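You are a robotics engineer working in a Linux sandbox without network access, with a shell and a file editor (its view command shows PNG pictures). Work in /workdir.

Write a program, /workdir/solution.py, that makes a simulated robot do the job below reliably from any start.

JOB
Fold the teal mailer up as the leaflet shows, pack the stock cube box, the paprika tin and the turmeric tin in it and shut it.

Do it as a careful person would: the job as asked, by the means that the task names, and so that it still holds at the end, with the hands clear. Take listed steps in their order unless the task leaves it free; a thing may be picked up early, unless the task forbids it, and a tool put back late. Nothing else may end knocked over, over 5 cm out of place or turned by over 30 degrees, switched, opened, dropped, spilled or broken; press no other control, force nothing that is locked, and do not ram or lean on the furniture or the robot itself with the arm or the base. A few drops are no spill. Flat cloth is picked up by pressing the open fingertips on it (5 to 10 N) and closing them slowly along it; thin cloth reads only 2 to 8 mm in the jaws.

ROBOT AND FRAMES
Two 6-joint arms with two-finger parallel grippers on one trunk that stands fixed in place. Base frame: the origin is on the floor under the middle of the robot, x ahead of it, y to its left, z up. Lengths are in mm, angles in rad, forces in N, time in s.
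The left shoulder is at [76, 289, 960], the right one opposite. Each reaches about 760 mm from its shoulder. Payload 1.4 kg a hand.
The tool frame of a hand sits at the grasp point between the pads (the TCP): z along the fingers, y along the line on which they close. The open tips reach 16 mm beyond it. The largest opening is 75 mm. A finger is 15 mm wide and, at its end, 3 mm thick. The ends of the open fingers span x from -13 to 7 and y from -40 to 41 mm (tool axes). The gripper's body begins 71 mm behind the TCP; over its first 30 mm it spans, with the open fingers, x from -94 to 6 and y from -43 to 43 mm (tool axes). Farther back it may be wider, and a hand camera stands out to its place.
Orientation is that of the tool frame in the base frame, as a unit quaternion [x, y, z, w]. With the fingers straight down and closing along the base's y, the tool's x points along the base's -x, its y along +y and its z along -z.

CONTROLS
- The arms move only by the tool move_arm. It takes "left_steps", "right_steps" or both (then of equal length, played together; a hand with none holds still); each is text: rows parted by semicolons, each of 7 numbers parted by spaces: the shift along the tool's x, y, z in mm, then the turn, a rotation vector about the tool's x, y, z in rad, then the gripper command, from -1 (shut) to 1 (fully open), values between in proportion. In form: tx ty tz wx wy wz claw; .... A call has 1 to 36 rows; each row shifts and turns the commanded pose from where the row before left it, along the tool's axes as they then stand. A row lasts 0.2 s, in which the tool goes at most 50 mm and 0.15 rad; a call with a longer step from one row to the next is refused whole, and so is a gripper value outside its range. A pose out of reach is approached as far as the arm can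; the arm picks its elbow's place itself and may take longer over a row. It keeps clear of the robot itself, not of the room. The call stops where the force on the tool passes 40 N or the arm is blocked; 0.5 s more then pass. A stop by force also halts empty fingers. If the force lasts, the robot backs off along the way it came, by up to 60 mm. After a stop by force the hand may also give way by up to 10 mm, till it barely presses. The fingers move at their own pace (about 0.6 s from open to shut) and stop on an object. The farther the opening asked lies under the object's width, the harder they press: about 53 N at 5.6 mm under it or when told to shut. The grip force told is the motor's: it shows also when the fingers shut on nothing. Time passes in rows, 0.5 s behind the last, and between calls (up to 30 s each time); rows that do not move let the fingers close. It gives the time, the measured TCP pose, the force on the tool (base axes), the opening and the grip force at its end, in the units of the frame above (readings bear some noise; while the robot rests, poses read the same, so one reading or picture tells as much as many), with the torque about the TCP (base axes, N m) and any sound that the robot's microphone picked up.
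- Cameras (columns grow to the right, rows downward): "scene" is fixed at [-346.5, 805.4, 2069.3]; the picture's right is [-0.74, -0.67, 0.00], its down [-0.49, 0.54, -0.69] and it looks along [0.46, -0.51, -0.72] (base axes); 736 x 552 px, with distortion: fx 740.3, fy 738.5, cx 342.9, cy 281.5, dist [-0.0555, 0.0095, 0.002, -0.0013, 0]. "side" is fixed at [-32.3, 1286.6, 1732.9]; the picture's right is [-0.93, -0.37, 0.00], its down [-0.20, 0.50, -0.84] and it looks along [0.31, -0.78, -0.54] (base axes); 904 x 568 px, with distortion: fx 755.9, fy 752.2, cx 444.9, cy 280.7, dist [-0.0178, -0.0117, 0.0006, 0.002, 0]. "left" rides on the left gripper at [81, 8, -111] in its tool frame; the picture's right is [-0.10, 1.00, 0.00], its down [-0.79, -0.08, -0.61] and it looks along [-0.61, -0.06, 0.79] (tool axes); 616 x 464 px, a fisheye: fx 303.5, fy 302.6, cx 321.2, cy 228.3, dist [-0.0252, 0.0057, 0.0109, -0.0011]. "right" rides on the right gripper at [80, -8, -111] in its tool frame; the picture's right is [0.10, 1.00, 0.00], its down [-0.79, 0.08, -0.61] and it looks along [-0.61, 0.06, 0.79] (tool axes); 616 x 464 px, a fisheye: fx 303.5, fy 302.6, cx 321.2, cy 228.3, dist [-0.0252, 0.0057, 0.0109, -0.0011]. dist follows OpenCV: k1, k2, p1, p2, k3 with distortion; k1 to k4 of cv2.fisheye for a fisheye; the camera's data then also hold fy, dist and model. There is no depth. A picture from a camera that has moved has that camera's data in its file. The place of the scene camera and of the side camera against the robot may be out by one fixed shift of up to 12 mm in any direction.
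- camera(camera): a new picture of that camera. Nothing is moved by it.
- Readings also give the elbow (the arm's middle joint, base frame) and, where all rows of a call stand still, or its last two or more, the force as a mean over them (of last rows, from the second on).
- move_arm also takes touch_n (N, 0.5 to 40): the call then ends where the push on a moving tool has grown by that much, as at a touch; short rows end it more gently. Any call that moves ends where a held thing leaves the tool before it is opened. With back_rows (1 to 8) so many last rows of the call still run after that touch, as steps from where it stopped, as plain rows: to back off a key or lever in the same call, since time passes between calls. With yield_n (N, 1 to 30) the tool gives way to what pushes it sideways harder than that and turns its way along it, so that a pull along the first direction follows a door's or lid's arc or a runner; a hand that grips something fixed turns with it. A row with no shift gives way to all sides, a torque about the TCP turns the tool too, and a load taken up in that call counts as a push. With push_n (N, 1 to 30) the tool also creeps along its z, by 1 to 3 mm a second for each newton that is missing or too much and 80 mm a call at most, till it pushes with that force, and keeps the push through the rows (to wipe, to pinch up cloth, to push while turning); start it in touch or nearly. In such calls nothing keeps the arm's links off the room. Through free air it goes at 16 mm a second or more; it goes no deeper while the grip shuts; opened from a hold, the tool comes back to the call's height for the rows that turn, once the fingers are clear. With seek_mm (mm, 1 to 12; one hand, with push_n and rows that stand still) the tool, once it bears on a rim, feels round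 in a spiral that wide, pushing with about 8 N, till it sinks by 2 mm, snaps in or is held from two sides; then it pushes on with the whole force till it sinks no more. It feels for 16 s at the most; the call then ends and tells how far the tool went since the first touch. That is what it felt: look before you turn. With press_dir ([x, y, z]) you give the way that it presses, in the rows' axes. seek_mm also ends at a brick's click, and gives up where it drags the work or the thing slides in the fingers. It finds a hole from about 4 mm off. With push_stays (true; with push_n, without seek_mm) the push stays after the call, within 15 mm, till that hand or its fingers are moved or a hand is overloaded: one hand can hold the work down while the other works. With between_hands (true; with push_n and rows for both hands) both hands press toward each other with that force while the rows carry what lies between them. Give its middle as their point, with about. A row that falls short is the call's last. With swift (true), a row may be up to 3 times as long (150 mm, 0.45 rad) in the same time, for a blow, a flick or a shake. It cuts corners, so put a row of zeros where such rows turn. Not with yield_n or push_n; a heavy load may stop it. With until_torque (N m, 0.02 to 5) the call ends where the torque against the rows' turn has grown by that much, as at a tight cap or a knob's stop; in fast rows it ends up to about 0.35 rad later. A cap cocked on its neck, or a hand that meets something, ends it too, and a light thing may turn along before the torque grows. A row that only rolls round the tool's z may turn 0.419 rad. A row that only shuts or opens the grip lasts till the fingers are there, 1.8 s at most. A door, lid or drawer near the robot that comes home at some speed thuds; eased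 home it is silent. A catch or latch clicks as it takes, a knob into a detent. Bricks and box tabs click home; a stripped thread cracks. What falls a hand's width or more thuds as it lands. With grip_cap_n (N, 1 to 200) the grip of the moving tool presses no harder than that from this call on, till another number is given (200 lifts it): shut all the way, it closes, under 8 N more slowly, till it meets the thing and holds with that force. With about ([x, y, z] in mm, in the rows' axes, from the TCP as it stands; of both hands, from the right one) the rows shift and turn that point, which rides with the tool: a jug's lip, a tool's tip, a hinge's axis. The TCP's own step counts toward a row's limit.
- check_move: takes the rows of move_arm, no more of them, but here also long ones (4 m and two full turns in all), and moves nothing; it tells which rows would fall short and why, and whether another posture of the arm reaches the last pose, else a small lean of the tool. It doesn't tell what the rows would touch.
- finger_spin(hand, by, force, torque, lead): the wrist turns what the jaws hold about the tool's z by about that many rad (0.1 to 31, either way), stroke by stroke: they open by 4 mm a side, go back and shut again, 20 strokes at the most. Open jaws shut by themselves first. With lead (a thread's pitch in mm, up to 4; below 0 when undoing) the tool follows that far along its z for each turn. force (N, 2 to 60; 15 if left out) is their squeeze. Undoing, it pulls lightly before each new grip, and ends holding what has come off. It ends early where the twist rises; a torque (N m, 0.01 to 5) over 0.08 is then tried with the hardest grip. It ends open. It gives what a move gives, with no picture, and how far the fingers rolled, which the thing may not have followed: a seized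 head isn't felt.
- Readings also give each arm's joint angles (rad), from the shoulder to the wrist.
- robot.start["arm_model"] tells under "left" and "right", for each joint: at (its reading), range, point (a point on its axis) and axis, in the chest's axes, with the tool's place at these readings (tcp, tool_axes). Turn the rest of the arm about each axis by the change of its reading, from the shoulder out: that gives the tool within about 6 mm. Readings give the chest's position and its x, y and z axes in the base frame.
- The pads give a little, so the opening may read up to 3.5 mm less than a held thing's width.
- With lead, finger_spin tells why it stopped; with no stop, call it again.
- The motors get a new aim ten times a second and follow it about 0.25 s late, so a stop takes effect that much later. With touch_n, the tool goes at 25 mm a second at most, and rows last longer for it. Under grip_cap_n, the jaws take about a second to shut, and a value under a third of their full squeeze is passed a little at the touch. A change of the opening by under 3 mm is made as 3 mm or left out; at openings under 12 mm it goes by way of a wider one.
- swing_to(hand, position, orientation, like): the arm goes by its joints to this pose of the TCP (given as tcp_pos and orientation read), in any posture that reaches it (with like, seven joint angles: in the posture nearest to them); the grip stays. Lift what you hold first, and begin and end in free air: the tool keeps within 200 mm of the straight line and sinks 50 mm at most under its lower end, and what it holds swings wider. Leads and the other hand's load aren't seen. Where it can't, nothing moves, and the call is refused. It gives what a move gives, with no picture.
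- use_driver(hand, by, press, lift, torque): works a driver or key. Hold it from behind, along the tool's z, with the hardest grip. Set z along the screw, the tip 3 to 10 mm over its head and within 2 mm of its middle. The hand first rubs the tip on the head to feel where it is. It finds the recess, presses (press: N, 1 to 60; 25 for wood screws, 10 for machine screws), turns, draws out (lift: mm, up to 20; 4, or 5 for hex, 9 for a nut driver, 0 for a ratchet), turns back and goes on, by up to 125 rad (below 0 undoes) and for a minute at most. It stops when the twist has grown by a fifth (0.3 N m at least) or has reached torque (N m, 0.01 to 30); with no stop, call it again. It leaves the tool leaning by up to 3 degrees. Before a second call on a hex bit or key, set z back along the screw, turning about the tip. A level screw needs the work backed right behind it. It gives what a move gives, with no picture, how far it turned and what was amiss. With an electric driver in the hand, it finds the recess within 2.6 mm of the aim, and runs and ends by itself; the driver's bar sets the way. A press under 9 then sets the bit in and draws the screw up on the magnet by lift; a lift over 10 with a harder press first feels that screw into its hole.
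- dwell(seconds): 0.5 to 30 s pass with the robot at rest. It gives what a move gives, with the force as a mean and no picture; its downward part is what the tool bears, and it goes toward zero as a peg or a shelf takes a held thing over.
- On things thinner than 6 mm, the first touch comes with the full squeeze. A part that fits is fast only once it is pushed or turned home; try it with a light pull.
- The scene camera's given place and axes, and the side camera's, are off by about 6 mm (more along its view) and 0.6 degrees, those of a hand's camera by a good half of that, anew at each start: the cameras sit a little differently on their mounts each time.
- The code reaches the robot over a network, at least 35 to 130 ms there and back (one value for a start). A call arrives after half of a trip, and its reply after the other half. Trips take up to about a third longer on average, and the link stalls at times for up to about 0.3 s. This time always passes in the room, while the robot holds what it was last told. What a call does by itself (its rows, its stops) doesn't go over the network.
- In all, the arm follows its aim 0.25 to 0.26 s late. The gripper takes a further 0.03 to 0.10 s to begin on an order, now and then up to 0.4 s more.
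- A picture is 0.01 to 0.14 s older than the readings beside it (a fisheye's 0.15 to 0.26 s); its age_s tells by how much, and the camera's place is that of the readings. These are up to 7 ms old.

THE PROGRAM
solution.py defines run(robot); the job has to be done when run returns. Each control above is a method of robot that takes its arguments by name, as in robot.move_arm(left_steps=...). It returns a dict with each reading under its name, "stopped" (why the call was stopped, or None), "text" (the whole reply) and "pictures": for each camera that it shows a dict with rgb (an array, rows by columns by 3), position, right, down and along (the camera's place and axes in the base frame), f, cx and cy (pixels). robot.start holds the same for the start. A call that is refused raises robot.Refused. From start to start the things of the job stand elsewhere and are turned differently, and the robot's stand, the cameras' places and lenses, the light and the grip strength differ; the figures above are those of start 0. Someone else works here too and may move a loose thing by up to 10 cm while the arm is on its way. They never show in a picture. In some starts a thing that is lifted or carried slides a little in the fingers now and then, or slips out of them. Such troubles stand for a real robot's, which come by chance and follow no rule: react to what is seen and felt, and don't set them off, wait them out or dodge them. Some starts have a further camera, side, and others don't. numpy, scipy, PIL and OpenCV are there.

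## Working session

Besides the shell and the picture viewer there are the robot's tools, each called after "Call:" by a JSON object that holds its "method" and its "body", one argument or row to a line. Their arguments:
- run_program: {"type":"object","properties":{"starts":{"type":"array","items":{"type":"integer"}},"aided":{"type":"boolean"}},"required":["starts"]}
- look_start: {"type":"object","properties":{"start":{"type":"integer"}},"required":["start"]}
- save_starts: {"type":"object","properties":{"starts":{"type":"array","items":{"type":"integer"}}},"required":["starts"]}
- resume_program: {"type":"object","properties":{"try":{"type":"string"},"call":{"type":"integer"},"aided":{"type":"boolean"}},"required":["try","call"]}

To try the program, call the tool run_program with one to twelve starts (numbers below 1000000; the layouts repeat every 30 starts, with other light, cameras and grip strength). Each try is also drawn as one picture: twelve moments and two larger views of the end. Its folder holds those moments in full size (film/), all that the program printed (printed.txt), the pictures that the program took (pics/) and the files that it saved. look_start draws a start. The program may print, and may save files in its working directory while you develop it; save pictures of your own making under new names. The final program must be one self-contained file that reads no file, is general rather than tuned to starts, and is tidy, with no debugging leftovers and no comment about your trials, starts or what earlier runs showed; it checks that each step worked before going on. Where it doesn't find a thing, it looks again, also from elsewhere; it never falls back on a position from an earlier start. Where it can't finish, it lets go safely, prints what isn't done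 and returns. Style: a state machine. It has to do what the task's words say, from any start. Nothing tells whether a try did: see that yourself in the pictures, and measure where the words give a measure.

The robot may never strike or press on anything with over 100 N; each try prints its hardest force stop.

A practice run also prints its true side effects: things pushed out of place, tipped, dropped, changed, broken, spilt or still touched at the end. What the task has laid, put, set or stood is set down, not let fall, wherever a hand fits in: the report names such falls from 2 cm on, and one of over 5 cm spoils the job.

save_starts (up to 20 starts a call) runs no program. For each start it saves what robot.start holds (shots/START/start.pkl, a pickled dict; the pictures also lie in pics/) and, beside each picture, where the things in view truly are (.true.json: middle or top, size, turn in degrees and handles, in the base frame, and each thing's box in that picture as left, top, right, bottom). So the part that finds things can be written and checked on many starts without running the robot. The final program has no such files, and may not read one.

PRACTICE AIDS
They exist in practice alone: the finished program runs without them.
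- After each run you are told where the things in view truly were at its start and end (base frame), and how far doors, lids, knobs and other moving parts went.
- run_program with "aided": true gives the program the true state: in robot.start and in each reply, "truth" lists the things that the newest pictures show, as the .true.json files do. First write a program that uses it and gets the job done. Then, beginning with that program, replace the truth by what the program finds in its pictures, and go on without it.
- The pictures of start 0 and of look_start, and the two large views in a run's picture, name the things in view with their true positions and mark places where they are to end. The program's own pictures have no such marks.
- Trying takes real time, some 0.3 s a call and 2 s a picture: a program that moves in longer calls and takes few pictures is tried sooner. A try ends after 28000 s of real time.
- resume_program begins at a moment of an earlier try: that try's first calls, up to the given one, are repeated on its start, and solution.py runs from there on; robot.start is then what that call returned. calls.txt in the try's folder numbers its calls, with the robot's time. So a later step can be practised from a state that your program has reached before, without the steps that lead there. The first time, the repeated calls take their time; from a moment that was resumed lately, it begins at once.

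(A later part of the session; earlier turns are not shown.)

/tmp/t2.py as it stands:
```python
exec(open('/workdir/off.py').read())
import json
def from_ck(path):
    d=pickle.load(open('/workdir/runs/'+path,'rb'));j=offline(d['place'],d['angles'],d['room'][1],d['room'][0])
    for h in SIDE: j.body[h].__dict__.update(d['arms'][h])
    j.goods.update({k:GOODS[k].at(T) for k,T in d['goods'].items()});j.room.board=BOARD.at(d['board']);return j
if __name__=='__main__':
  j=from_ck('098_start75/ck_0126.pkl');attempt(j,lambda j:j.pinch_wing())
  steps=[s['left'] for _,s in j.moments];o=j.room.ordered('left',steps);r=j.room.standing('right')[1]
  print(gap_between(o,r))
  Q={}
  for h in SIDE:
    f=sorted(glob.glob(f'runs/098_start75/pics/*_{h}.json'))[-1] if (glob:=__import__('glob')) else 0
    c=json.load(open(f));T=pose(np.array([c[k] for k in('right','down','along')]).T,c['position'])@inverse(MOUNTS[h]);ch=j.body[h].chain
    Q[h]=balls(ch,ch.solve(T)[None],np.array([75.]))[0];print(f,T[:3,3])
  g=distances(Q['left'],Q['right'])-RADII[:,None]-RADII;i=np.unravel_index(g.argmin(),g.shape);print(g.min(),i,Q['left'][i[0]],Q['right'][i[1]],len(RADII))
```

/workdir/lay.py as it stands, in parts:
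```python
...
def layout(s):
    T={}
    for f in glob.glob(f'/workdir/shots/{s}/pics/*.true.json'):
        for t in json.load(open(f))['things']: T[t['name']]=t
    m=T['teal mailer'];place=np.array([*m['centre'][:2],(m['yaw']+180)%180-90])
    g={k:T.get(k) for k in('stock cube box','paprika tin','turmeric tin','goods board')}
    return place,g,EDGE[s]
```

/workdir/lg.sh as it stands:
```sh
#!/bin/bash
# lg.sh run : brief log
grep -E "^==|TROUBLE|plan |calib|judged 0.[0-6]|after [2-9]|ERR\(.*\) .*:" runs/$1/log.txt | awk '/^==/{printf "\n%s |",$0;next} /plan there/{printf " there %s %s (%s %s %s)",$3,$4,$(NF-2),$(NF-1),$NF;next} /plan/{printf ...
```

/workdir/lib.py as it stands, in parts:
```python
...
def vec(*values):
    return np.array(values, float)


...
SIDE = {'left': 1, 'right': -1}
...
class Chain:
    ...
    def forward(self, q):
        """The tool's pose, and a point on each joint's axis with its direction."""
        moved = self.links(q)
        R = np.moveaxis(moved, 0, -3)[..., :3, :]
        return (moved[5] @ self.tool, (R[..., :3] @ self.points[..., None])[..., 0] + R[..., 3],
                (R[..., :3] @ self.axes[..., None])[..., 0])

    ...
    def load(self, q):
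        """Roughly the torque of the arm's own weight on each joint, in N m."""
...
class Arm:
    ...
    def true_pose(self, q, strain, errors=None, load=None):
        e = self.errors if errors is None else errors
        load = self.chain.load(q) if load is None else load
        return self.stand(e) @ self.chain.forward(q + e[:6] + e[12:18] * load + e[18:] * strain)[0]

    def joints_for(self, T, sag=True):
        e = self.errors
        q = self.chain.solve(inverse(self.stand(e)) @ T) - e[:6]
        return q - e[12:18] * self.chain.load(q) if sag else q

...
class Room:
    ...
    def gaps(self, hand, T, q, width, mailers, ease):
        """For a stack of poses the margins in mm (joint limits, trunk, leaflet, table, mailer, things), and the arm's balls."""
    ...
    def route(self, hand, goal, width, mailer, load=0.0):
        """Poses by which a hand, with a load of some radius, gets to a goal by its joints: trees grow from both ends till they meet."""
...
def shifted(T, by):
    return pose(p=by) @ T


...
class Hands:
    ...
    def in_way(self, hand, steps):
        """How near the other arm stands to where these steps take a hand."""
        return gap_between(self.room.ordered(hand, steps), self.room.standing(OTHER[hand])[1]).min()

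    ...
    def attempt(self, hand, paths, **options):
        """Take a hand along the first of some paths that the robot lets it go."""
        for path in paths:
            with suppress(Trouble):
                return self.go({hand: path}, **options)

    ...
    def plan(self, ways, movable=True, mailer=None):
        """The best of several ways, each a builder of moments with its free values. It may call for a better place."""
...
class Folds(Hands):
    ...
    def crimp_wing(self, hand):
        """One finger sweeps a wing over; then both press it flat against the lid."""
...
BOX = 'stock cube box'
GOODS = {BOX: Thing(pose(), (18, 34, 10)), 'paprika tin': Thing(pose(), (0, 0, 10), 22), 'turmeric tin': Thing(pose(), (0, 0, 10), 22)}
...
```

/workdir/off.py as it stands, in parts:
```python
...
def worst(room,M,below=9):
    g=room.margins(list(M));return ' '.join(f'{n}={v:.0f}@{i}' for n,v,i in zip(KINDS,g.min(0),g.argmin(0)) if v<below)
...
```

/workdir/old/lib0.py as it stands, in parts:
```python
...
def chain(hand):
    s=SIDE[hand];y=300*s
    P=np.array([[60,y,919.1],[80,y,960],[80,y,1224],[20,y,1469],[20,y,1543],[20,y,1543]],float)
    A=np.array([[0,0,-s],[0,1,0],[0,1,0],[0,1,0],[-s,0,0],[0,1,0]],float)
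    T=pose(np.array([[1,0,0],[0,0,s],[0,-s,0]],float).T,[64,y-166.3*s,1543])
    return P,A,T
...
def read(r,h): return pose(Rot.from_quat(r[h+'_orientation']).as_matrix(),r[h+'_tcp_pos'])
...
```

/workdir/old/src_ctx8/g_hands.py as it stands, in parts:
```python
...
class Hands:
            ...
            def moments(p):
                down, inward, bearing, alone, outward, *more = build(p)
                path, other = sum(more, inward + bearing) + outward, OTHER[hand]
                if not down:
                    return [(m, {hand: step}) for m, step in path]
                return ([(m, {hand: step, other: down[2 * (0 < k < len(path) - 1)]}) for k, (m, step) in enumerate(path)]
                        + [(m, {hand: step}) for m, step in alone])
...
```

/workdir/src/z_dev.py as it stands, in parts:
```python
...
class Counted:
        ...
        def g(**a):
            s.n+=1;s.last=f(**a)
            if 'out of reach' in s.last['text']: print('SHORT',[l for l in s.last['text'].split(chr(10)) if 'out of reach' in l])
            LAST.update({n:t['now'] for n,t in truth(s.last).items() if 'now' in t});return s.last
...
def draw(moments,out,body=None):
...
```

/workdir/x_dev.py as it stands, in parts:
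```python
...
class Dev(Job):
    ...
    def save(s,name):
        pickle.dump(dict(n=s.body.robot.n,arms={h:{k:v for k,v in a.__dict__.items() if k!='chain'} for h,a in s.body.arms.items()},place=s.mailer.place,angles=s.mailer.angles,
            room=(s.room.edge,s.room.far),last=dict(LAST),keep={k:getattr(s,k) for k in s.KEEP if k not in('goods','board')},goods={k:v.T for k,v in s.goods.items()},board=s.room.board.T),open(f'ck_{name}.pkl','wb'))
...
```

```bash
cd /workdir && cat src/a_geom.py | sed -n 60,187p; cat off.py
```

```text
def nudge(x):
    """The pose made of a shift x[:3] and a rotation vector x[3:6]."""
    return pose(turn(x[3:6]), x[:3])


def inverse(T):
    return pose(T[:3, :3].T, -T[:3, :3].T @ T[:3, 3])


def carry(T, points):
    """Points moved by a pose, or by each of a stack of poses."""
    points = np.asarray(points, float)
    if T.ndim == 2:
        return points @ T[:3, :3].T + T[:3, 3]
    moved = np.atleast_2d(points) @ T[..., :3, :3].swapaxes(-1, -2) + T[..., None, :3, 3]
    return moved[..., 0, :] if points.ndim == 1 else moved


def blend(A, B, t):
    w = rotvec(A[:3, :3].T @ B[:3, :3])
    return pose(A[:3, :3] @ turn(w * t), A[:3, 3] * (1 - t) + B[:3, 3] * t)


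def between(A, B, t):
    """The orientation part of the way from one to another."""
    return blend(pose(A), pose(B), float(np.clip(t, 0, 1)))[:3, :3]


def apart(A, B):
    """Distance in mm and angle in rad between two poses."""
    cosine = (np.trace(A[:3, :3].T @ B[:3, :3]) - 1) / 2
    return np.linalg.norm(A[:3, 3] - B[:3, 3]), np.arccos(np.clip(cosine, -1, 1))


def sind(degrees):
    return np.sin(np.radians(degrees))


def cosd(degrees):
    return np.cos(np.radians(degrees))


# ---------------------------------------------------------------- kinematics

SIDE = {'left': 1, 'right': -1}
OTHER = {'left': 'right', 'right': 'left'}
DOWN = np.diag([-1.0, 1.0, -1.0])
TIP = vec(0, 0, 16)
LIMITS = np.array([[-2.583, 3.019], [-1.536, 2.059], [0.42, 3.054],
                   [-1.536, 1.536], [0.035, 3.107], [-2.059, 2.059]])
FRICTION = np.radians([0.22, 0.72, 0.42, 0.30, 0.38, 0.32])
STIFFNESS = vec(80, 80, 80, 40, 15, 15)
FLEX = np.radians([0.04, 0.04, 0.04, 0.3, 0.6, 0.6])


class Chain:
    """One arm as built: joint axes with all joints at zero, and both ways of solving it. Poses and joints may come in stacks."""

    def __init__(self, side):
        y = 300.0 * side
        self.side, self.most_give = side, 92.0
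        self.shoulder = vec(60, y, 960)
        self.points = np.array([[60, y, 919], [80, y, 960], [80, y, 1224],
                                [20, y, 1469], [20, y, 1543], [20, y, 1543]])
        self.axes = np.array([[0, 0, -side], [0, 1, 0], [0, 1, 0],
                              [0, 1, 0], [-side, 0, 0], [0, 1, 0]], float)
        self.tool = pose(np.array([[1, 0, 0], [0, 0, -side], [0, side, 0]]),
                         [64, y - 166.3 * side, 1543])
        self.twists = np.zeros((6, 4, 4))
        self.twists[:, :3, :3] = np.cross(np.eye(3), self.axes[:, None])
        self.twists[:, :3, 3] = np.cross(self.points, self.axes)

    def links(self, q):
        """How each link has moved from where it is with all joints at zero."""
        q = np.asarray(q).T[..., None, None]
        twists = self.twists if q.ndim == 3 else self.twists[:, None]
        return np.array(list(accumulate(np.eye(4) + np.sin(q) * twists + (1 - np.cos(q)) * (twists @ twists), np.matmul)))

    def forward(self, q):
        """The tool's pose, and a point on each joint's axis with its direction."""
        moved = self.links(q)
        R = np.moveaxis(moved, 0, -3)[..., :3, :]
        return (moved[5] @ self.tool, (R[..., :3] @ self.points[..., None])[..., 0] + R[..., 3],
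                (R[..., :3] @ self.axes[..., None])[..., 0])

    def solve(self, T):
        """Joint angles for a tool pose; beyond reach the elbow comes out past its limit."""
        (x, y, z, _), upper, lower = T[..., :3, :].T, 264.0, 252.24
        wrist = (T[..., :3, 3] - self.shoulder).T - 44 * x - 166.3 * z
        heading = np.arctan2(wrist[1], wrist[0])
        c, s = np.cos(heading), np.sin(heading)
        lean = np.arccos(np.clip(-self.side * (z[1] * c - z[0] * s), -1, 1))
        pitch = np.arctan2(z[0] * c + z[1] * s, z[2]) % (2 * np.pi)
        r, h = np.hypot(wrist[0], wrist[1]) - 20 - 74 * np.sin(pitch), wrist[2] - 74 * np.cos(pitch)
        cosine = (r * r + h * h - upper ** 2 - lower ** 2) / (2 * upper * lower)
        bend = np.arccos(np.clip(cosine, -1, 1)) + np.minimum(0, 1 - cosine)
        lift = np.arctan2(r, h) - np.arctan2(lower * np.sin(bend), upper + lower * np.cos(bend))
        elbow = bend + np.arctan2(60, 245)
        level = np.array([c * np.cos(pitch), s * np.cos(pitch), -np.sin(pitch)])
        roll = -self.side * np.arctan2(-(y * level).sum(0), (x * level).sum(0))
        return np.array([-self.side * heading, lift, elbow, pitch - lift - elbow, lean, roll]).T

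    def load(self, q):
        """Roughly the torque of the arm's own weight on each joint, in N m."""
        T, points, axes = self.forward(q)
        masses = ((1, (points[1] + points[2]) / 2, 1.2), (2, (points[2] + points[3]) / 2, 0.9),
                  (3, points[4], 0.8), (5, carry(T, (-34, 0, -96)), 0.75))
        torque = np.zeros(6)
        for last, at, kg in masses:
            arm = at - points[:last + 1]
            a = axes[:last + 1]
            torque[:last + 1] += 0.00981 * kg * (a[:, 1] * arm[:, 0] - a[:, 0] * arm[:, 1])
        return torque

    def torques(self, q, push):
        """Joint torques for a force at the fingertips, whose fourth entry tells how far off their middle it acts.
        They are held down to what the soft joints give without the arm counting as blocked."""
        T, points, axes = self.forward(q)
        tip = carry(T, TIP) + T[..., :3, 1] * push[..., 3:]
        levers = np.cross(axes, tip[..., None, :] - points)
        torque = (levers * push[..., None, :3]).sum(-1) / 1000
        give = np.linalg.norm((levers * (torque * (1 / STIFFNESS + FLEX))[..., None]).sum(-2), axis=-1, keepdims=True)
        return torque * self.most_give / np.maximum(give, self.most_give)


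def leeway(q):
    """How far the nearest joint is from its limit, in rad."""
    return np.minimum(q - LIMITS[:, 0], LIMITS[:, 1] - q).min(-1)
exec(open('/workdir/lib.py').read());exec(open('/workdir/src/z_dev.py').read());exec(open('/workdir/lay.py').read())
import time
st=pickle.load(open('/workdir/shots/11/start.pkl','rb'))
class R_: start=st
class Planned(Exception): pass
class Off(Packer):
    quiet=False
    def note(s,t):
        if not s.quiet: print('  ',t,flush=True)
    def arrive(s,g): raise Planned
    def make_room(s,*a): raise Planned
def offline(place,angles={},far=700,edge=250,cls=None):
    b=Body(R_);b.robot=None;j=(cls or Off)(b);j.mailer=Mailer(place).bent(angles);j.room.board=BOARD.at(pose(p=(500,-500,746)));j.room.far=far;j.room.edge=edge
    for h in SIDE: b[h].aim=b[h].chain.solve(pose(DOWN,(270,450*SIDE[h],950)));b[h].width=0
    return j
def attempt(j,op):
    try: op(j)
    except Planned: return 'ok'
    except Misplaced as e: return e.args[0]
    except Trouble as e: return str(e)
KINDS=[f'{h}:{n}' for h in 'lr' for n in 'joint trunk easel table card things edge'.split()]+['arms','berth']
def worst(room,M,below=9):
    g=room.margins(list(M));return ' '.join(f'{n}={v:.0f}@{i}' for n,v,i in zip(KINDS,g.min(0),g.argmin(0)) if v<below)
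def ways_of(j,op):
    got=[]
    def grab(ways,*a,**k): got.extend(ways);raise Planned
    j.plan=grab;attempt(j,op);del j.plan;return got
def tune(op,angles,place,loose=(80,150,40),options=None,start={},wide=1.5,far=700,edge=250,tries=8,tag=''):
    j=offline(place,angles,far,edge);m=j.mailer
    for k,(build,free) in enumerate(ways_of(j,op)):
        if options and k not in options: continue
        f={n:(start.get(n,a),b*wide) for n,(a,b) in free.items()};f.update({n:(a,max(b,1e-3)) for n,a,b in zip(('x','y','yaw'),place,loose)})
        made=lambda p:build(m.moved([p['x'],p['y'],p['yaw']]),p);t=time.time()
        c,g,p=j.room.best(made,f,tries=tries,enough=1.0);j.moments=list(made(p))
        print(f'{tag} way{k} cost {c:.1f} m{g:.1f} {time.time()-t:.0f}s',' '.join(f'{n}={v:.0f}' for n,v in p.items()),'|',worst(j.room,j.moments),flush=True)
    return j
def show(j,idx,out='/tmp/plan.png'): draw([j.moments[i] for i in idx],out)
WALLS={'front':89,'back':89,'left wing':22,**{f'{h} {e} ear':-30 for h in SIDE for e in('front','back')}};EARS={**WALLS,**{f'{h} {e} ear':86 for h in SIDE for e in('front','back')}}
def rolled(h): return {h+' outer':90,h+' top':80,h+' inner':100,h+' front ear':90,h+' back ear':90}
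TRAY={'front':90,'back':90,**rolled('left'),**rolled('right')};HALF={**EARS,'front':90,'back':90,**rolled('right')}
OPEN={**TRAY,'flap':68,'left wing':103,'right wing':103,'lid':0}
OPS={'pinch':(lambda j:j.pinch_wing(),{}),'back':(lambda j:j.raise_back(),{'left wing':18}),
 'setB':(lambda j:j.press_back(),{'back':60,'left wing':25}),'kinkF':(lambda j:j.kink('front',65),{'back':91,'left wing':25,'left back ear':-30,'right back ear':-30}),'front':(lambda j:j.press_front(),{'back':93,'left wing':20,'front':30,'left back ear':-30,'right back ear':-30}),
 'eLB':(lambda j:j.turn_ear('left','back'),WALLS),'eLF':(lambda j:j.turn_ear('left','front'),{**WALLS,'left back ear':86}),
 'eRB':(lambda j:j.turn_ear('right','back'),{**WALLS,'left back ear':86,'left front ear':86}),'eRF':(lambda j:j.turn_ear('right','front'),{**EARS,'right front ear':0}),
 'kinkR':(lambda j:j.kink('right outer',27),EARS),'rollR':(lambda j:j.roll_side('right'),{**EARS,'right outer':10}),
 'flatten':(lambda j:j.twist(['left'],'left wing',-22),HALF),
 'kinkL':(lambda j:j.kink('left outer',27),{**HALF,'left wing':-2}),'rollL':(lambda j:j.roll_side('left'),{**HALF,'left wing':-2,'left outer':10}),
 'flap':(lambda j:j.twist(['left','right'],'flap',118,-30),TRAY),'wingR':(lambda j:j.crimp_wing('right'),{**TRAY,'flap':68,'lid':-10}),
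 'wingL':(lambda j:j.crimp_wing('left'),{**TRAY,'flap':68,'lid':0,'right wing':103}),'tuck':(lambda j:j.tuck(),OPEN),'lid':(lambda j:j.press_lid(),{**OPEN,'lid':75,'flap':99})}
def furnished(s,safe_edge=False):
    place,g,edge=layout(s);j=offline(place,{},0,edge);j.room.far=max(j.mailer.cloud[:,0].max()+10,650)
    if safe_edge: j.room.edge=round(j.mailer.cloud[:,0].min()+10)
    yaw=g[BOX]['yaw']+90;j.room.board=BOARD.at(pose(rz(yaw),(*g['paprika tin']['centre'][:2],746)))
    j.goods.update({k:GOODS[k].at(pose(rz(yaw),g[k]['centre'])) for k in GOODS})
    return j
class Seq(Off):
    def note(s,t): s.log.append(t)
def pushed(j,mm):
    T=j.room.board.T;n=min((T[:3,k]*s for k in(0,1) for s in(1,-1)),key=lambda v:v[1])
    j.room.board=BOARD.at(shifted(T,mm*n));j.goods.update({k:t.at(shifted(t.T,mm*n)) for k,t in j.goods.items()})
def sequence(s,names=None,mm=0,safe=False):
    j=furnished(s,safe);pushed(j,mm);j.__class__=Seq;out=[f'L{s} e{j.room.edge} f{j.room.far:.0f} {np.round(j.mailer.place)}'];t0=time.time()
    for n in names or OPS:
        op,A=OPS[n];j.mailer=Mailer(j.mailer.place).bent(A);j.may_move=True
        for k in range(3):
            j.log=[];r=attempt(j,op);c=j.log[0].split()[1:3]
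            if isinstance(r,str):
                out.append(f'{n}:{float(c[0]):.0f}'+('' if float(c[0])<9 else '('+worst(j.room,j.moments,2)+')')+('' if r=='ok' else '!'));break
            j.log=[];rr=attempt(j,lambda j:j.shift_to(r))
            if rr=='ok': j.mailer=Mailer(j.moments[-1][0].place).bent(A)
            out.append(f'[{n}:{float(c[0]):.0f}>{np.round(j.mailer.place).astype(int)}'.replace('  ',' ')+f' c{float(j.log[-1].split()[1]):.0f}'+'*'*(len(j.log)-1)+('' if rr=='ok' else '!')+']');j.may_move=k<1
    print(' '.join(out),f'{time.time()-t0:.0f}s',flush=True)
```

```bash
cd /workdir && grep -h "TROUBLE" runs/09[6-9]_*/log.txt | cut -c1-260 | sed 's/[0-9]\+/N/g' | sed 's/ M(.*//; s/ [A-Za-z]*=[-N]*//g' | sort | uniq -c | sort -rn | head -30; grep -h "out of reach" runs/09[6-9]_*/log.txt | cut -c1-330 | head
```

```text
      8   TROUBLE the right hand cannot reach [N -N N]
      8   TROUBLE the left camera sees too little of the mailer
      8   TROUBLE no clear way for the left hand
      7   TROUBLE right hand out of reach, approached as far as the arm can: row N (row N: the arm would meet the other arm; short by N.N mm and N.N rad)
      6   TROUBLE the mailer cannot be moved
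      5   TROUBLE there is no room for the hands
      5   TROUBLE the mailer has moved
      5   TROUBLE stopped in row N (right hand): the arm was blocked (hand on something outside); the commanded pose is now the measured one
      4   TROUBLE there is no room in the mailer for the paprika tin
      4   TROUBLE the right hand cannot reach [N N N]
      3   TROUBLE the left hand has run into the card
      3   TROUBLE right hand out of reach, approached as far as the arm can: row N (row N: joint N at its end (N is at the shoulder); short by N.N mm and N.N rad)
      3   TROUBLE left hand out of reach, approached as far as the arm can: row N (row N: the arm would meet the other arm; short by N.N mm and N.N rad)
      2   TROUBLE the turmeric tin is not under the hand
      2   TROUBLE the turmeric tin has moved
      2   TROUBLE the left hand cannot reach [N N N]
      2   TROUBLE the fingers did not shut on the card
      2   TROUBLE right hand out of reach, approached as far as the arm can: row N (row N: the arm can't take that pose from this posture; short by N.N mm and N.N rad)
      1   TROUBLE the stock cube box has moved
      1   TROUBLE the paprika tin has moved
      1   TROUBLE stopped in row N (right hand): the force on the tool passed its limit at N N (the readings are from after the stop); the commanded pose is now the measured one
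      1   TROUBLE left hand out of reach, approached as far as the arm can: row N (row N: joint N at its end (N is at the shoulder); short by N.N mm and N.N rad)
      1   TROUBLE a finger has landed on the stock cube box
  TROUBLE right hand out of reach, approached as far as the arm can: row 1 (row 1: the arm would meet the other arm; short by 13.0 mm and 0.017 rad)
  TROUBLE right hand out of reach, approached as far as the arm can: row 11 (row 11: joint 4 at its end (1 is at the shoulder); short by 31.0 mm and 0.14 rad) M(383,130,-21) F=90 lid=42 wR=102 flap=77
  TROUBLE left hand out of reach, approached as far as the arm can: row 2 (row 2: the arm would meet the other arm; short by 5.0 mm and 0.035 rad) wL=37
  TROUBLE left hand out of reach, approached as far as the arm can: row 1 (row 1: the arm would meet the other arm; short by 10.0 mm and 0.017 rad) wL=14
  TROUBLE left hand out of reach, approached as far as the arm can: row 7 (row 7: the arm would meet the other arm; short by 9.0 mm and 0.017 rad)
  TROUBLE right hand out of reach, approached as far as the arm can: row 1 (row 1: the arm would meet the other arm; short by 8.0 mm and 0.035 rad)
  TROUBLE right hand out of reach, approached as far as the arm can: row 1 (row 1: the arm would meet the other arm; short by 8.0 mm and 0.035 rad)
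  TROUBLE right hand out of reach, approached as far as the arm can: row 1 (row 1: the arm would meet the other arm; short by 8.0 mm and 0.035 rad)
  TROUBLE right hand out of reach, approached as far as the arm can: row 1 (row 1: the arm would meet the other arm; short by 8.0 mm and 0.035 rad)
  TROUBLE right hand out of reach, approached as far as the arm can: row 1 (row 1: the arm would meet the other arm; short by 8.0 mm and 0.035 rad)
```

```bash
cd /workdir && ./lg.sh 099_start118 | tail -32; ./lg.sh 099_start94 | tail -30
```

```text
set back wall [214] t390 | 472.9 m-22.2   TROUBLE there is no room for the hands   judged 0.62 ERR(1,1,0) eLF:-60/1
set back wall [220] t403 | 384.6 m-14.8 there 14.3 m2.2 (376 38 -22) 4.3 m10.5
raise back wall [240] t450 | 2.6 m9.7
set back wall [271] t510 | 57.5 m-7.3   TROUBLE there is no room for the hands
set back wall [277] t519 | 49.8 m-6.1 there 14.8 m-1.4 (418 167 -12) 0.6 m12.4
set back wall [297] t563 | 31.4 m1.2
crease front wall [329] t636 | 9.8 m2.4 there 2.0 m7.1 (411 82 -24) 5.0 m16.0
crease front wall [343] t668 | 1.1 m4.1
set front wall [363] t721 | 11.8 m-3.0 there 6.3 m4.5 (435 117 -33) 0.3 m17.6
set front wall [377] t764 | 2.0 m5.3
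turn left back ear in [410] t831 | 20.5 m-4.0 there 2.1 m4.2 (379 150 -1) 0.4 m15.9
turn left back ear in [424] t866 | 1.2 m6.2
turn left front ear in [452] t918 | 3.5 m-0.0
turn left front ear in [482] t973 | 119.7 m4.3 there 2.5 m2.8 (388 157 -4) 34.9 m16.0
turn left front ear in [496] t1004 | 4.8 m1.5
turn right back ear in [523] t1055 | 4.5 m1.2
turn right front ear in [551] t1108 | 1.9 m4.2
crease right side [581] t1162 | 1166.5 m-27.5 there 0.9 m7.9 (371 69 1) 0.3 m16.0
crease right side [595] t1192 | 0.1 m11.8
roll right side in [615] t1238 | 4.9 m6.2 ERR(2,-1,-0) eRF:85/90 eRB:84/90 tR:79/84 iR:101/95
flatten left wing [655] t1297 | 2.4 m7.0 ERR(1,-1,-0) eRF:85/90 eRB:84/90 tR:79/84 iR:101/95
crease left side [680] t1352 | 1.6 m6.8 ERR(1,-1,-0) eRF:85/90 eRB:84/90 tR:79/84 iR:101/95
roll left side in [700] t1398 | 21.7 m-3.0 there 0.4 m7.8 (429 126 -1) 1.5 m10.1 ERR(1,0,0) eRF:85/90 eRB:84/90 tR:79/84 iR:101/95
roll left side in [716] t1437 | 0.2 m9.4 ERR(1,0,0) eLF:85/90 eRF:85/90 eLB:85/90 eRB:84/90 tR:79/84 iR:101/95
fold flap [756] t1497 | 1.1 m9.4 ERR(1,1,0) eLF:85/90 eRF:85/90 eLB:85/90 eRB:84/90 tR:79/84 iR:101/95
fold right wing [789] t1552 | 5695.4 m-65.0 there 75.9 m-10.4 (379 107 15) 0.0 m10.9 ERR(1,-0,-0) eLF:85/90 eRF:85/90 eLB:85/90 eRB:84/90 tR:79/84 iR:101/95
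fold right wing [804] t1597 | 26.2 m-3.6 there 6.6 m0.4 (381 -10 -3) 0.8 m13.5 ERR(0,1,0) eLF:85/90 eRF:85/90 eLB:85/90 eRB:84/90 tR:79/84 iR:101/95
fold right wing [819] t1645 | 10.0 m-0.5   TROUBLE no clear way for the left hand M(381,31,10) lid=2 flap=66   judged 0.66 wR=22 flap=65 ERR(0,-1,0) eLF:85/90 eRF:85/90 eLB:85/90 eRB:84/90 tR:79/84 iR:101/95
fold right wing [850] t1720 | 644.5 m6.1 there 3.6 m1.5 (430 111 8) 195.7 m19.7   judged 0.66 M(408,138,11) flap=65 ERR(1,1,0) eLF:85/90 eRF:85/90 eLB:85/90 eRB:84/90 tR:79/84 iR:101/95
fold right wing [865] t1764 | 1.7 m4.7   TROUBLE no clear way for the left hand   judged 0.69 ERR(-0,1,0) eLF:85/90 eRF:85/90 eLB:85/90 eRB:84/90 tR:79/84 iR:101/95
fold right wing [873] t1799 | 4.4 m5.6   TROUBLE no clear way for the left hand

set back wall [178] t305 | 3.5 m2.1
crease front wall [210] t368 | 0.5 m6.9
set front wall [230] t421 | 142.6 m-7.7 there 3.4 m6.7 (404 165 -21) 0.2 m9.3
set front wall [245] t462 | 1.8 m5.2
turn left back ear in [279] t526 | 16.8 m0.0 there 15.7 m2.0 (398 205 -3)
turn left front ear in [309] t595 | 3.0 m3.2
turn left front ear in [339] t645 | 3.8 m-1.0 there 3.9 m2.8 (399 156 -20) 0.2 m17.8
turn left front ear in [353] t674 | 9.9 m1.7 there 4.7 m2.3 (400 157 -21) 1.9 m10.7
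turn left front ear in [367] t701 | 4.7 m1.8
turn right back ear in [395] t750 | 10.0 m2.7 there 5.2 m5.0 (393 201 -0) 0.2 m16.0
turn right back ear in [409] t791 | 7.4 m3.4 there 8.6 m3.7 (393 196 -0)
turn right front ear in [437] t858 | 10.9 m2.5 there 4.8 m3.5 (454 209 -11) 0.0 m16.0
turn right front ear in [451] t893 | 10.4 m0.1 there 6.8 m2.3 (430 203 -11)
crease right side [481] t957 | 60460.5 m-151.0 there 1.7 m8.3 (400 201 20) 0.2 m10.2
crease right side [495] t990 | 0.3 m7.1
roll right side in [515] t1033 | 14.7 m-1.8 there 19.7 m0.8 (393 125 -23) ERR(-0,-0,-0) eRF:84/90 eRB:81/90
flatten left wing [554] t1095 | 3.5 m5.2 ERR(1,-2,-0) eRF:84/90 eRB:81/90
crease left side [580] t1151 | 86575.1 m-174.7 there 0.3 m10.6 (394 85 -4) 0.0 m19.7 ERR(1,-2,-0) eRF:84/90 eRB:81/90
crease left side [595] t1191 | 0.7 m10.8 ERR(0,-2,-0) eRF:84/90 eRB:81/90
roll left side in [615] t1235 | 9.5 m3.2 there 9.1 m3.0 (420 99 -1) ERR(0,-1,0) eRF:84/90 eLB:85/90 eRB:81/90
fold flap [654] t1300 | 0.7 m7.0 ERR(0,-1,-0) eRF:84/90 eLB:85/90 eRB:81/90
fold right wing [685] t1362 | 18225.8 m-105.7 there 11.3 m0.0 (392 77 5) 0.2 m19.7 ERR(0,-1,-0) eRF:84/90 eLB:85/90 eRB:81/90
fold right wing [701] t1409 | 5.3 m1.2   TROUBLE no clear way for the left hand ERR(0,1,0) eRF:84/90 eLB:85/90 eRB:81/90
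fold left wing [731] t1484 | 12.4 m1.6 there 10.4 m2.3 (404 75 17) ERR(0,-1,0) eRF:84/90 eLB:85/90 eRB:81/90
pack turmeric tin [760] t1554 | 7.2 m-1.3 there 3.7 m2.1 (420 97 -0) ERR(0,0,-0) eRF:84/90 eLB:85/90 eRB:81/90
fold right wing [785] t1595 | 8.2 m3.6 there 4.3 m2.3 (438 91 11)   TROUBLE no clear way for the left hand ERR(-1,-2,-0) eRF:84/90 eLB:85/90 eRB:81/90
pack paprika tin [794] t1635 | 12.0 m-0.5 there 3.7 m1.9 (420 100 -0) 1.7 m12.8 ERR(1,-0,0) eRF:84/90 eLB:85/90 eRB:81/90
pack paprika tin [810] t1673 | 3.2 m2.9 ERR(1,-1,-0) eRF:84/90 eLB:85/90 eRB:81/90
pack stock cube box [835] t1714 | 8.0 m-2.2 there 6.5 m-1.4 (423 89 1) ERR(1,0,-0) eRF:84/90 eLB:85/90 eRB:81/90   TROUBLE the right hand cannot reach [524 -85 965] ERR(-1,0,0) eRF:84/90 eLB:85/90 eRB:81/90   TROUBLE the right han
```

```bash
cd /workdir && cat src/[a-y]_*.py > lib.py && cat > /tmp/t5.py <<'E'
exec(open('/tmp/t2.py').read().split("if __name__")[0])
import sys
j=from_ck(sys.argv[1]);j.may_move=False
print(attempt(j,lambda j:j.crimp_wing('right')));print(worst(j.room,j.moments))
goals=j.moments[0][1]
for h in SIDE:
    arm=j.body[h];g=goals[h];q=np.array([arm.aim,arm.joints_for(g.T)])
    print(h,np.round(q,2),np.round(g.T[:3,3]),np.round(g.T[:3,2],2))
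    T=np.array([arm.true_pose(x,np.zeros(6)) for x in q]);print(np.round(j.room.gaps(h,T,q,np.zeros(2)+g.width,[j.mailer]*2,0.0)[0]), 'inway',j.in_way(h,[g]))
for order in (('left','right'),('right','left')):
    k=from_ck(sys.argv[1])
    for h in order:
        t=time.time()
        try:
            v=k.room.route(h,goals[h].T,goals[h].width,k.mailer);print(order,h,len(v),time.time()-t)
            a=k.body[h];a.aim=a.joints_for(goals[h].T);a.sent=a.chain.forward(a.aim)[0];a.width=goals[h].width
        except Blocked as e: print(order,e,time.time()-t)
draw([j.moments[0]],'/tmp/plan.png')
E
OMP_NUM_THREADS=1 python /tmp/t5.py 099_start118/ck_0865.pkl
```

```text
   plan 1.7 m4.7 47 -171 4 -4 30 -2 -34 2
ok
l:card=5@14 r:joint=8@0
left [[ 0.2 -0.2  1.6  1.2  1.4 -0.5]
 [ 0.6  0.2  2.5 -0.   1.9  0.7]] [382. 136. 809.] [ 0.6  0.1 -0.8]
[[ 35.  41. 438. 342.  24.  25.]
 [ 73.  32. 306.  80.  13.  25.]] inway 35.127572432084605
right [[ 0.8  0.6  0.7  1.4  1.5 -0.1]
 [ 0.3  1.1  0.6  1.3  0.8  1.6]] [538. -52. 906.] [-0.1  0.7 -0.7]
[[ 12.  41. 398. 342.  24.  25.]
 [  7.  41. 104. 138.  24.  25.]] inway 228.9909997405016
('left', 'right') no clear way for the left hand 5.812402248382568
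('left', 'right') right 1 0.010436058044433594
('right', 'left') right 1 0.010610818862915039
('right', 'left') no clear way for the left hand 5.51439094543457
```

```bash
cd /workdir && cat >> /tmp/t5.py <<'E'
h='left';arm=j.body[h];g=goals[h]
for d in ((0,0,1),(-.6,0,.8),(-1,0,0),(-.7,.7,0),(0,1,0),(0,.7,.7)):
  for mm in (15,30,60,100):
    T=shifted(g.T,mm*vec(*d));q=arm.joints_for(T);print(d,mm,np.round(np.abs(q-arm.joints_for(g.T)).max(),2),np.round(j.room.gaps(h,T[None],q[None],np.zeros(1),[j.mailer],0.0)[0]),np.round(j.room.gaps(h,T[None],q[None],np.zeros(1)+75,[j.mailer],0.0)[0][0,4]))
print(arm.width)
E
OMP_NUM_THREADS=1 python /tmp/t5.py 099_start118/ck_0865.pkl | tail -25
```

```text
(0, 0, 1) 15 0.07 [[ 76.  33. 312.  95.   4.  25.]] 4.0
(0, 0, 1) 30 0.14 [[ 79.  38. 318. 110.   1.  25.]] 1.0
(0, 0, 1) 60 0.28 [[ 87.  41. 330. 140.  20.  25.]] 20.0
(0, 0, 1) 100 0.46 [[100.  41. 345. 180.  25.  25.]] 25.0
(-0.6, 0, 0.8) 15 0.06 [[ 72.  24. 320.  92.  13.  25.]] 12.0
(-0.6, 0, 0.8) 30 0.13 [[ 71.  19. 333. 104.  13.  25.]] 12.0
(-0.6, 0, 0.8) 60 0.27 [[ 72.  26. 361. 128.  25.  25.]] 25.0
(-0.6, 0, 0.8) 100 0.47 [[ 76.  41. 398. 160.  25.  25.]] 25.0
(-1, 0, 0) 15 0.05 [[ 67.  17. 321.  80.   2.  25.]] 1.0
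(-1, 0, 0) 30 0.09 [[ 62.   2. 336.  80.  -3.  25.]] -1.0
(-1, 0, 0) 60 0.17 [[ 53. -25. 367.  80.  24.  25.]] 22.0
(-1, 0, 0) 100 0.29 [[ 43. -32. 408.  80.  24.  25.]] 24.0
(-0.7, 0.7, 0) 15 0.06 [[ 65.  21. 317.  80.   7.  25.]] 2.0
(-0.7, 0.7, 0) 30 0.12 [[ 58.  10. 327.  80.  -1.  25.]] -3.0
(-0.7, 0.7, 0) 60 0.23 [[ 45. -12. 349.  80.   0.  25.]] 2.0
(-0.7, 0.7, 0) 100 0.38 [[ 28. -26. 378.  80.  24.  25.]] 24.0
(0, 1, 0) 15 0.05 [[ 68.  32. 306.  80.  11.  25.]] -0.0
(0, 1, 0) 30 0.1 [[ 64.  31. 306.  80.   9.  25.]] -1.0
(0, 1, 0) 60 0.2 [[ 57.  30. 307.  80.  -3.  25.]] 6.0
(0, 1, 0) 100 0.36 [[ 50.  29. 308.  80.   7.  25.]] -3.0
(0, 0.7, 0.7) 15 0.06 [[ 71.  32. 310.  90.   6.  25.]] 6.0
(0, 0.7, 0.7) 30 0.11 [[ 71.  34. 315. 101.  -1.  25.]] -1.0
(0, 0.7, 0.7) 60 0.21 [[ 70.  41. 323. 122.   8.  25.]] 8.0
(0, 0.7, 0.7) 100 0.33 [[ 73.  41. 335. 150.  16.  25.]] 13.0
75.0
```

View /tmp/plan.png

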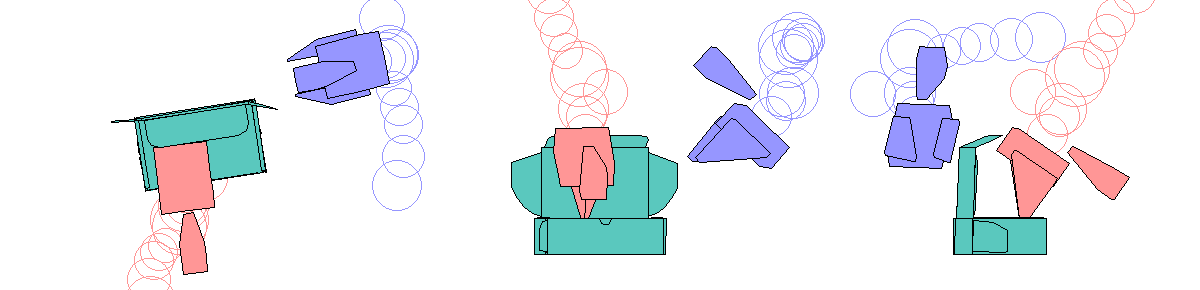

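```bash
cd /workdir && awk '/== pack the turmeric/{on=1} on' runs/099_start99/log.txt | grep -v "SEEN\|judged" | cut -c1-170 | head -60; echo; awk '/== pack the stock/{on=1} /== tuck/{on=0} on' runs/099_start106/log.txt | grep -v "SEEN\|judged" | cut -c1-170 | head -50; grep -h "put h\|down \[" runs/099_*/log.txt | cut -c1-60 | tr '\n' ';'
```

```text
== pack the turmeric tin [939] t1870 real3222
  plan 5.3 m1.4 40 -6 41 0 0 0 1
  aim [3.2 2 -8.1]
  TROUBLE the turmeric tin has moved
== pack the turmeric tin [950] t1892 real3254
  plan 5.4 m1.3 41 -6 41 0 0 -1 -0
  aim [3.9 -0.8 -7.4]
  TROUBLE the turmeric tin has moved
== pack the turmeric tin [961] t1914 real3283
  plan 5.6 m1.2 41 -5 41 1 0 -1 -0
  aim [13.4 -1.5 1.4]
  TROUBLE the turmeric tin is not under the hand
== pack the turmeric tin [972] t1937 real3319
  plan 5.4 m1.7 40 -5 41 0 0 0 -8
  aim [16.2 -0.5 2 ]
  TROUBLE the turmeric tin is not under the hand
== fold the flap [983] t1959 real3366
  plan 11.2 m1.8 52 75 -1 -1 -27 0 -11
  plan there 4.2 m1.4 44 74 22 -3 -34 2 -3 436 108 1
  plan 0.0 m19.7 25 14 0 0
  confirmed 0.62 [2.1 -0.5 0.4]
  took w2.4 M(407,32,-1) B=90 lid=-2 flap=43
  carried M(432,114,742,2) flap=42
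== pack the turmeric tin [998] t2007 real3438

== pack the stock cube box [772] t1576 real2670
  plan 1.5 m2.4 46 0 46 0 0 1
  aim [3.8 1.5 -4.4]
  aim [1.8 1.9 -0.2]
  aim [3.6 1.1 -0.8]
  aim [3.8 1.2 0.1]
  aim [4.9 5.2 -1.7]
  down [-13.8 9.8 -7.7]
  TROUBLE a finger has landed on the stock cube box
== pack the stock cube box [791] t1603 real2715
  plan 1.3 m3.3 47 0 46 0 0 1
  aim [27.5 -2.1 7.8]
  aim [25.2 -2.8 10.1]
  aim [24 -3.8 9.2]
  aim [25.1 -5 10.8]
  aim [24.6 -5.2 9.7]
  TROUBLE stopped in row 5 (right hand): the force on the tool passed its limit at 40 N (the readings are from after the stop); the commanded pose is now the measured one
== pack the stock cube box [810] t1630 real2755
  plan 1.2 m3.5 46 0 46 0 0 1
  aim [3.4 -0.4 -2.9]
  down [2 -2.4 0.4]
  shut w67.3
  confirmed 0.73 [0.2 0 -0.2]
  put h3.4 w67.3
  down [4.3 3.4 -1.2];  put h-0.4 w43.2 M(390,104,742,8);  down [5.3 6.3 -1.1];  put h-2.1 w43.0 M(415,114,-3) wL=100;  down [4.2 2.1 -3.1];  put h0.4 w67.6;  down [2.8 3.6 -0.2];  put h-2.4 w43.0 M(395,97,9) wR=102;  down [0.3 4.2 -0.1];  put h-1.2 w42.9 M(428,117,0) B=90 wL=100;  down [-13.8 9.8 -7.7];  down [2 -2.4 0.4];  put h3.4 w67.3;  down [2.5 0.3 1.5];  put h-3.5 w42.8 M(423,-30,-11) wL=101;  down [1.4 2 -0.6];  put h-2.8 w42.8 B=90 wR=100;  down [3.4 3.2 1.9];  put h-1.5 w67.3;  down [-0.7 -1.5 0.5];  put h0.0 w42.9 wL=100;  down [-1.3 -1.6 -0.2];  put h0.7 w42.9 M(426,100,0) wR=99;  down [-4.4 -3.3 -0.1];  put h-2.0 w67.7;  down [1.5 3 1.7];  put h2.5 w67.4;  down [4.3 0.6 -2.1];  put h-2.1 w42.8 M(392,75,743,4,t2);  down [3.6 -0.2 -1.6];  put h-2.7 w42.8 M(418,102,1) wL=102;  down [3.2 0.3 -2.6];  put h16.9 w67.5 M(414,100,1) wR=89;  down [3.5 -2.1 -0.1];  put h1.0 w67.3 M(409,35,-2);  down [1.4 -1.1 -0.9];  put h-4.1 w43.0 M(409,33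,-1) B=90 wR=98;
```

```bash
cd /workdir && cat lay.py | head -30; python - <<'E'
exec(open('/workdir/off.py').read())
for s in range(30):
    try: place,g,edge=layout(s)
    except Exception as e: print(s,e);continue
    print(s,np.round(place).astype(int),edge,'yaw',round(g[BOX]['yaw']+90),' '.join(f"{k[:3]}({v['centre'][0]:.0f},{v['centre'][1]:.0f}) r{np.hypot(v['centre'][0]-60,v['centre'][1]+300):.0f}" for k,v in g.items() if k in GOODS))
E
```

```text
import json,glob,numpy as np
EDGE=[300,250,300,300,350,300,300,300,250,350,350,250,250,200,300,300,350,350,250,250,200,350,200,350,250,300,200,300,200,300]
def layout(s):
    T={}
    for f in glob.glob(f'/workdir/shots/{s}/pics/*.true.json'):
        for t in json.load(open(f))['things']: T[t['name']]=t
    m=T['teal mailer'];place=np.array([*m['centre'][:2],(m['yaw']+180)%180-90])
    g={k:T.get(k) for k in('stock cube box','paprika tin','turmeric tin','goods board')}
    return place,g,EDGE[s]
0 [433 108 -13] 300 yaw 18 sto(597,-249) r539 pap(516,-275) r457 tur(435,-302) r375
1 [408 227  -9] 250 yaw 180 sto(503,-135) r473 pap(588,-135) r553 tur(673,-134) r635
2 [439 197  10] 300 yaw 158 sto(432,-128) r410 pap(511,-159) r473 tur(590,-191) r541
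3 [451 131 -23] 300 yaw 20 sto(636,-157) r593 pap(556,-186) r509 tur(476,-215) r425
4 [502 274  -5] 350 yaw 11 sto(631,-65) r617 pap(548,-81) r535 tur(464,-98) r452
5 [444 105 -37] 300 yaw 172 sto(400,-291) r340 pap(484,-303) r424 tur(568,-315) r508
6 [412  79   9] 300 yaw 15 sto(572,-306) r512 pap(490,-328) r431 tur(407,-350) r351
7 [440  37  22] 300 yaw -22 sto(542,-317) r482 pap(464,-285) r404 tur(385,-253) r328
8 [376 186  -9] 250 yaw 92 sto(397,-119) r383 pap(400,-204) r353 tur(404,-289) r344
9 [472 160   6] 350 yaw 183 sto(548,-142) r513 pap(633,-137) r596 tur(718,-133) r679
10 [447 109 -11] 350 yaw -90 sto(490,-382) r438 pap(490,-297) r430 tur(490,-212) r439
11 [364  84  -6] 250 yaw 19 sto(683,-249) r625 pap(603,-277) r543 tur(523,-305) r463
12 [429 129 -30] 250 yaw 10 sto(551,-202) r501 pap(467,-217) r415 tur(383,-232) r330
13 [337 221 -25] 200 yaw 10 sto(594,-46) r591 pap(511,-61) r510 tur(427,-76) r430
14 [479 175 -40] 300 yaw 12 sto(576,-178) r530 pap(493,-195) r446 tur(410,-212) r361
15 [459 252   0] 300 yaw 37 sto(689,-59) r674 pap(621,-110) r592 tur(553,-162) r512
16 [491 245   2] 350 yaw -11 sto(659,-114) r627 pap(576,-98) r554 tur(492,-82) r484
17 [449   5   4] 350 yaw 36 sto(659,-268) r600 pap(590,-317) r530 tur(521,-367) r466
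18 [374 206 -15] 250 yaw 75 sto(403,-96) r399 pap(381,-178) r343 tur(360,-260) r303
19 [397 197  17] 250 yaw 264 sto(417,-284) r357 pap(426,-200) r379 tur(435,-115) r418
20 [403 194  47] 200 yaw 39 sto(586,-135) r551 pap(520,-188) r473 tur(454,-241) r398
21 [476 171 -39] 350 yaw 171 sto(455,-136) r428 pap(539,-150) r502 tur(623,-163) r579
22 [338 110 -40] 200 yaw 107 sto(369,-221) r319 pap(393,-302) r333 tur(418,-384) r368
23 [450 177 -15] 350 yaw 22 sto(676,-198) r624 pap(597,-229) r542 tur(518,-261) r460
24 [378  61 -17] 250 yaw -14 sto(519,-301) r459 pap(437,-281) r377 tur(354,-260) r297
25 [436  65  -3] 300 yaw -20 sto(579,-290) r519 pap(499,-260) r441 tur(420,-231) r367
26 [318 -35  -6] 200 yaw 213 sto(397,-356) r342 pap(468,-310) r408 tur(539,-264) r480
27 [413 109 -24] 300 yaw 43 sto(658,-141) r619 pap(596,-198) r546 tur(533,-256) r475
28 [333 170   5] 200 yaw 89 sto(508,-29) r524 pap(507,-114) r484 tur(506,-199) r457
29 [464 185  -8] 300 yaw 185 sto(367,-220) r317 pap(451,-213) r401 tur(536,-206) r485
```

```bash
cd /workdir && ls runs/099_start99/pics | grep png | awk -F_ '$1>=939 && $1<=975' | tr '\n' ' '; echo; ls runs/099_start106/pics | grep png | awk -F_ '$1>=772 && $1<=815' | tr '\n' ' '; echo; sed -n '939,952p' runs/099_start99/calls.txt | cut -c1-200; python - <<'E'
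import pickle,glob,numpy as np
for f in sorted(glob.glob('/workdir/runs/099_start99/ck_09[3-9]*.pkl')):
    d=pickle.load(open(f,'rb'));print(f[-8:],{k[:3]:np.round(T[:3,3]).astype(int).tolist() for k,T in d['goods'].items()})
for f in sorted(glob.glob('/workdir/runs/099_start99/rec_09[3-9]*.pkl')):
    d=pickle.load(open(f,'rb'));print(f[-8:],{k[:3]:np.round(t['centre']).astype(int).tolist() for k,t in d['T'].items() if 'tin' in k or 'board' in k})
for f in sorted(glob.glob('/workdir/runs/099_start106/rec_0[78][0-9]*.pkl')):
    d=pickle.load(open(f,'rb'));print(f[-8:],{k[:3]:(np.round(t['centre']).astype(int).tolist(),t['yaw']) for k,t in d['T'].items() if 'stock' in k or 'board' in k},np.round(d['goods']['stock cube box'][:3,3]))
E
```

```text
939_left.png 940_right.png 941_scene.png 942_side.png 949_left.png 950_right.png 951_scene.png 952_side.png 956_left.png 957_right.png 958_scene.png 959_side.png 974_left.png 975_right.png 
777_left.png 778_right.png 779_scene.png 780_side.png 783_right.png 785_right.png 787_right.png 789_right.png 791_right.png 797_left.png 798_right.png 799_scene.png 800_side.png 807_left.png 808_right.png 809_scene.png 810_side.png 813_right.png 815_right.png 
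939 1869.9 s camera
940 1876.4 s move_arm
941 1880.8 s move_arm
942 1880.8 s camera
943 1882.1 s move_arm
944 1882.2 s camera
945 1885.4 s move_arm
946 1892.1 s move_arm
947 1892.1 s camera
948 1892.2 s camera
949 1892.3 s camera
950 1892.3 s camera
951 1898.6 s move_arm
952 1903.0 s move_arm
0939.pkl {'sto': [424, 21, 755], 'pap': [382, -5, 753], 'tur': [684, -129, 762]}
0950.pkl {'sto': [424, 22, 755], 'pap': [382, -5, 753], 'tur': [684, -128, 762]}
0961.pkl {'sto': [425, 22, 755], 'pap': [382, -4, 752], 'tur': [684, -128, 762]}
0972.pkl {'sto': [424, 22, 756], 'pap': [382, -5, 753], 'tur': [684, -128, 762]}
0983.pkl {'sto': [424, 23, 756], 'pap': [381, -4, 753], 'tur': [684, -129, 762]}
0998.pkl {'sto': [452, 104, 755], 'pap': [410, 76, 753], 'tur': [683, -128, 762]}
0939.pkl {'pap': [391, 2, 753], 'tur': [696, -113, 762]}
0950.pkl {'pap': [391, 2, 753], 'tur': [696, -113, 762]}
0961.pkl {'pap': [391, 2, 753], 'tur': [696, -113, 762]}
0972.pkl {'pap': [391, 2, 753], 'tur': [696, -113, 762]}
0983.pkl {'pap': [391, 2, 753], 'tur': [696, -113, 762]}
0998.pkl {'pap': [417, 83, 753], 'tur': [696, -113, 762]}
0726.pkl {'sto': ([659, -113, 762], -101.0)} [ 656. -105.  763.]
0742.pkl {'sto': ([659, -113, 762], -101.0)} [ 656. -105.  763.]
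0772.pkl {'sto': ([659, -113, 762], -101.0)} [ 656. -104.  764.]
0791.pkl {'sto': ([659, -113, 762], -101.0)} [ 658. -104.  760.]
0810.pkl {'sto': ([664, -116, 762], -101.0)} [ 659. -107.  761.]
0831.pkl {'sto': ([453, 119, 753], -88.0)} [448. 124. 753.]
0861.pkl {'sto': ([430, 116, 753], -84.0), 'goo': ([576, -98, 746], -101.0)} [451. 123. 753.]
```

```bash
cd /workdir && ls runs/099_start99/pics | grep png | sort -n | tail -42 | tr '\n' ' '; echo; ls runs/099_start106/pics | grep png | sort -n | tail -50 | tr '\n' ' '; echo; sed -n '770,815p' runs/099_start106/calls.txt | awk '{printf "%s:%s ",$1,substr($4,1,1)}'; echo; sed -n '935,1000p' runs/099_start99/calls.txt | awk '{printf "%s:%s ",$1,substr($4,1,1)}'
```

```text
951_scene.png 952_side.png 956_left.png 957_right.png 958_scene.png 959_side.png 974_left.png 975_right.png 976_scene.png 977_side.png 980_right.png 982_right.png 985_left.png 986_right.png 987_scene.png 988_side.png 991_right.png 993_right.png 996_left.png 997_right.png 998_scene.png 999_side.png 1002_right.png 1004_right.png 1007_left.png 1008_right.png 1009_scene.png 1010_side.png 1013_right.png 1015_right.png 1018_left.png 1019_right.png 1020_scene.png 1021_side.png 1024_left.png 1025_right.png 1026_scene.png 1027_side.png 1033_left.png 1034_right.png 1035_scene.png 1036_side.png 
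779_scene.png 780_side.png 783_right.png 785_right.png 787_right.png 789_right.png 791_right.png 797_left.png 798_right.png 799_scene.png 800_side.png 807_left.png 808_right.png 809_scene.png 810_side.png 813_right.png 815_right.png 817_right.png 819_right.png 821_right.png 826_left.png 827_right.png 828_scene.png 829_side.png 832_right.png 834_right.png 836_right.png 838_right.png 840_right.png 845_left.png 846_right.png 847_scene.png 848_side.png 851_right.png 856_left.png 857_right.png 858_scene.png 859_side.png 866_left.png 867_right.png 868_scene.png 869_side.png 873_left.png 874_right.png 875_scene.png 876_side.png 896_left.png 897_right.png 898_scene.png 899_side.png 
770:c 771:c 772:c 773:m 774:m 775:c 776:m 777:c 778:m 779:c 780:m 781:c 782:m 783:c 784:m 785:m 786:m 787:m 788:c 789:c 790:c 791:c 792:m 793:m 794:c 795:m 796:c 797:m 798:c 799:m 800:c 801:m 802:c 803:m 804:m 805:m 806:m 807:c 808:c 809:c 810:c 811:m 812:m 813:c 814:m 815:m 
935:m 936:c 937:c 938:c 939:c 940:m 941:m 942:c 943:m 944:c 945:m 946:m 947:c 948:c 949:c 950:c 951:m 952:m 953:c 954:m 955:c 956:m 957:m 958:c 959:c 960:c 961:c 962:m 963:m 964:c 965:m 966:c 967:m 968:m 969:c 970:c 971:c 972:c 973:m 974:m 975:c 976:m 977:c 978:m 979:m 980:c 981:c 982:c 983:c 984:m 985:m 986:c 987:c 988:c 989:c 990:m 991:m 992:m 993:m 994:m 995:c 996:c 997:c 998:c 
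```

```bash
cd /workdir && python -c "
from PIL import Image
fs=['099_start99/pics/980_right','099_start99/pics/982_right','099_start99/pics/1002_right','099_start106/pics/813_right','099_start106/pics/821_right','099_start106/pics/832_right']
W=Image.new('RGB',(1848,928))
for i,n in enumerate(fs): W.paste(Image.open(f'runs/{n}.png'),((i%3)*616,(i//3)*464))
W.save('/tmp/a.png')"
```

```text
(no output)
```

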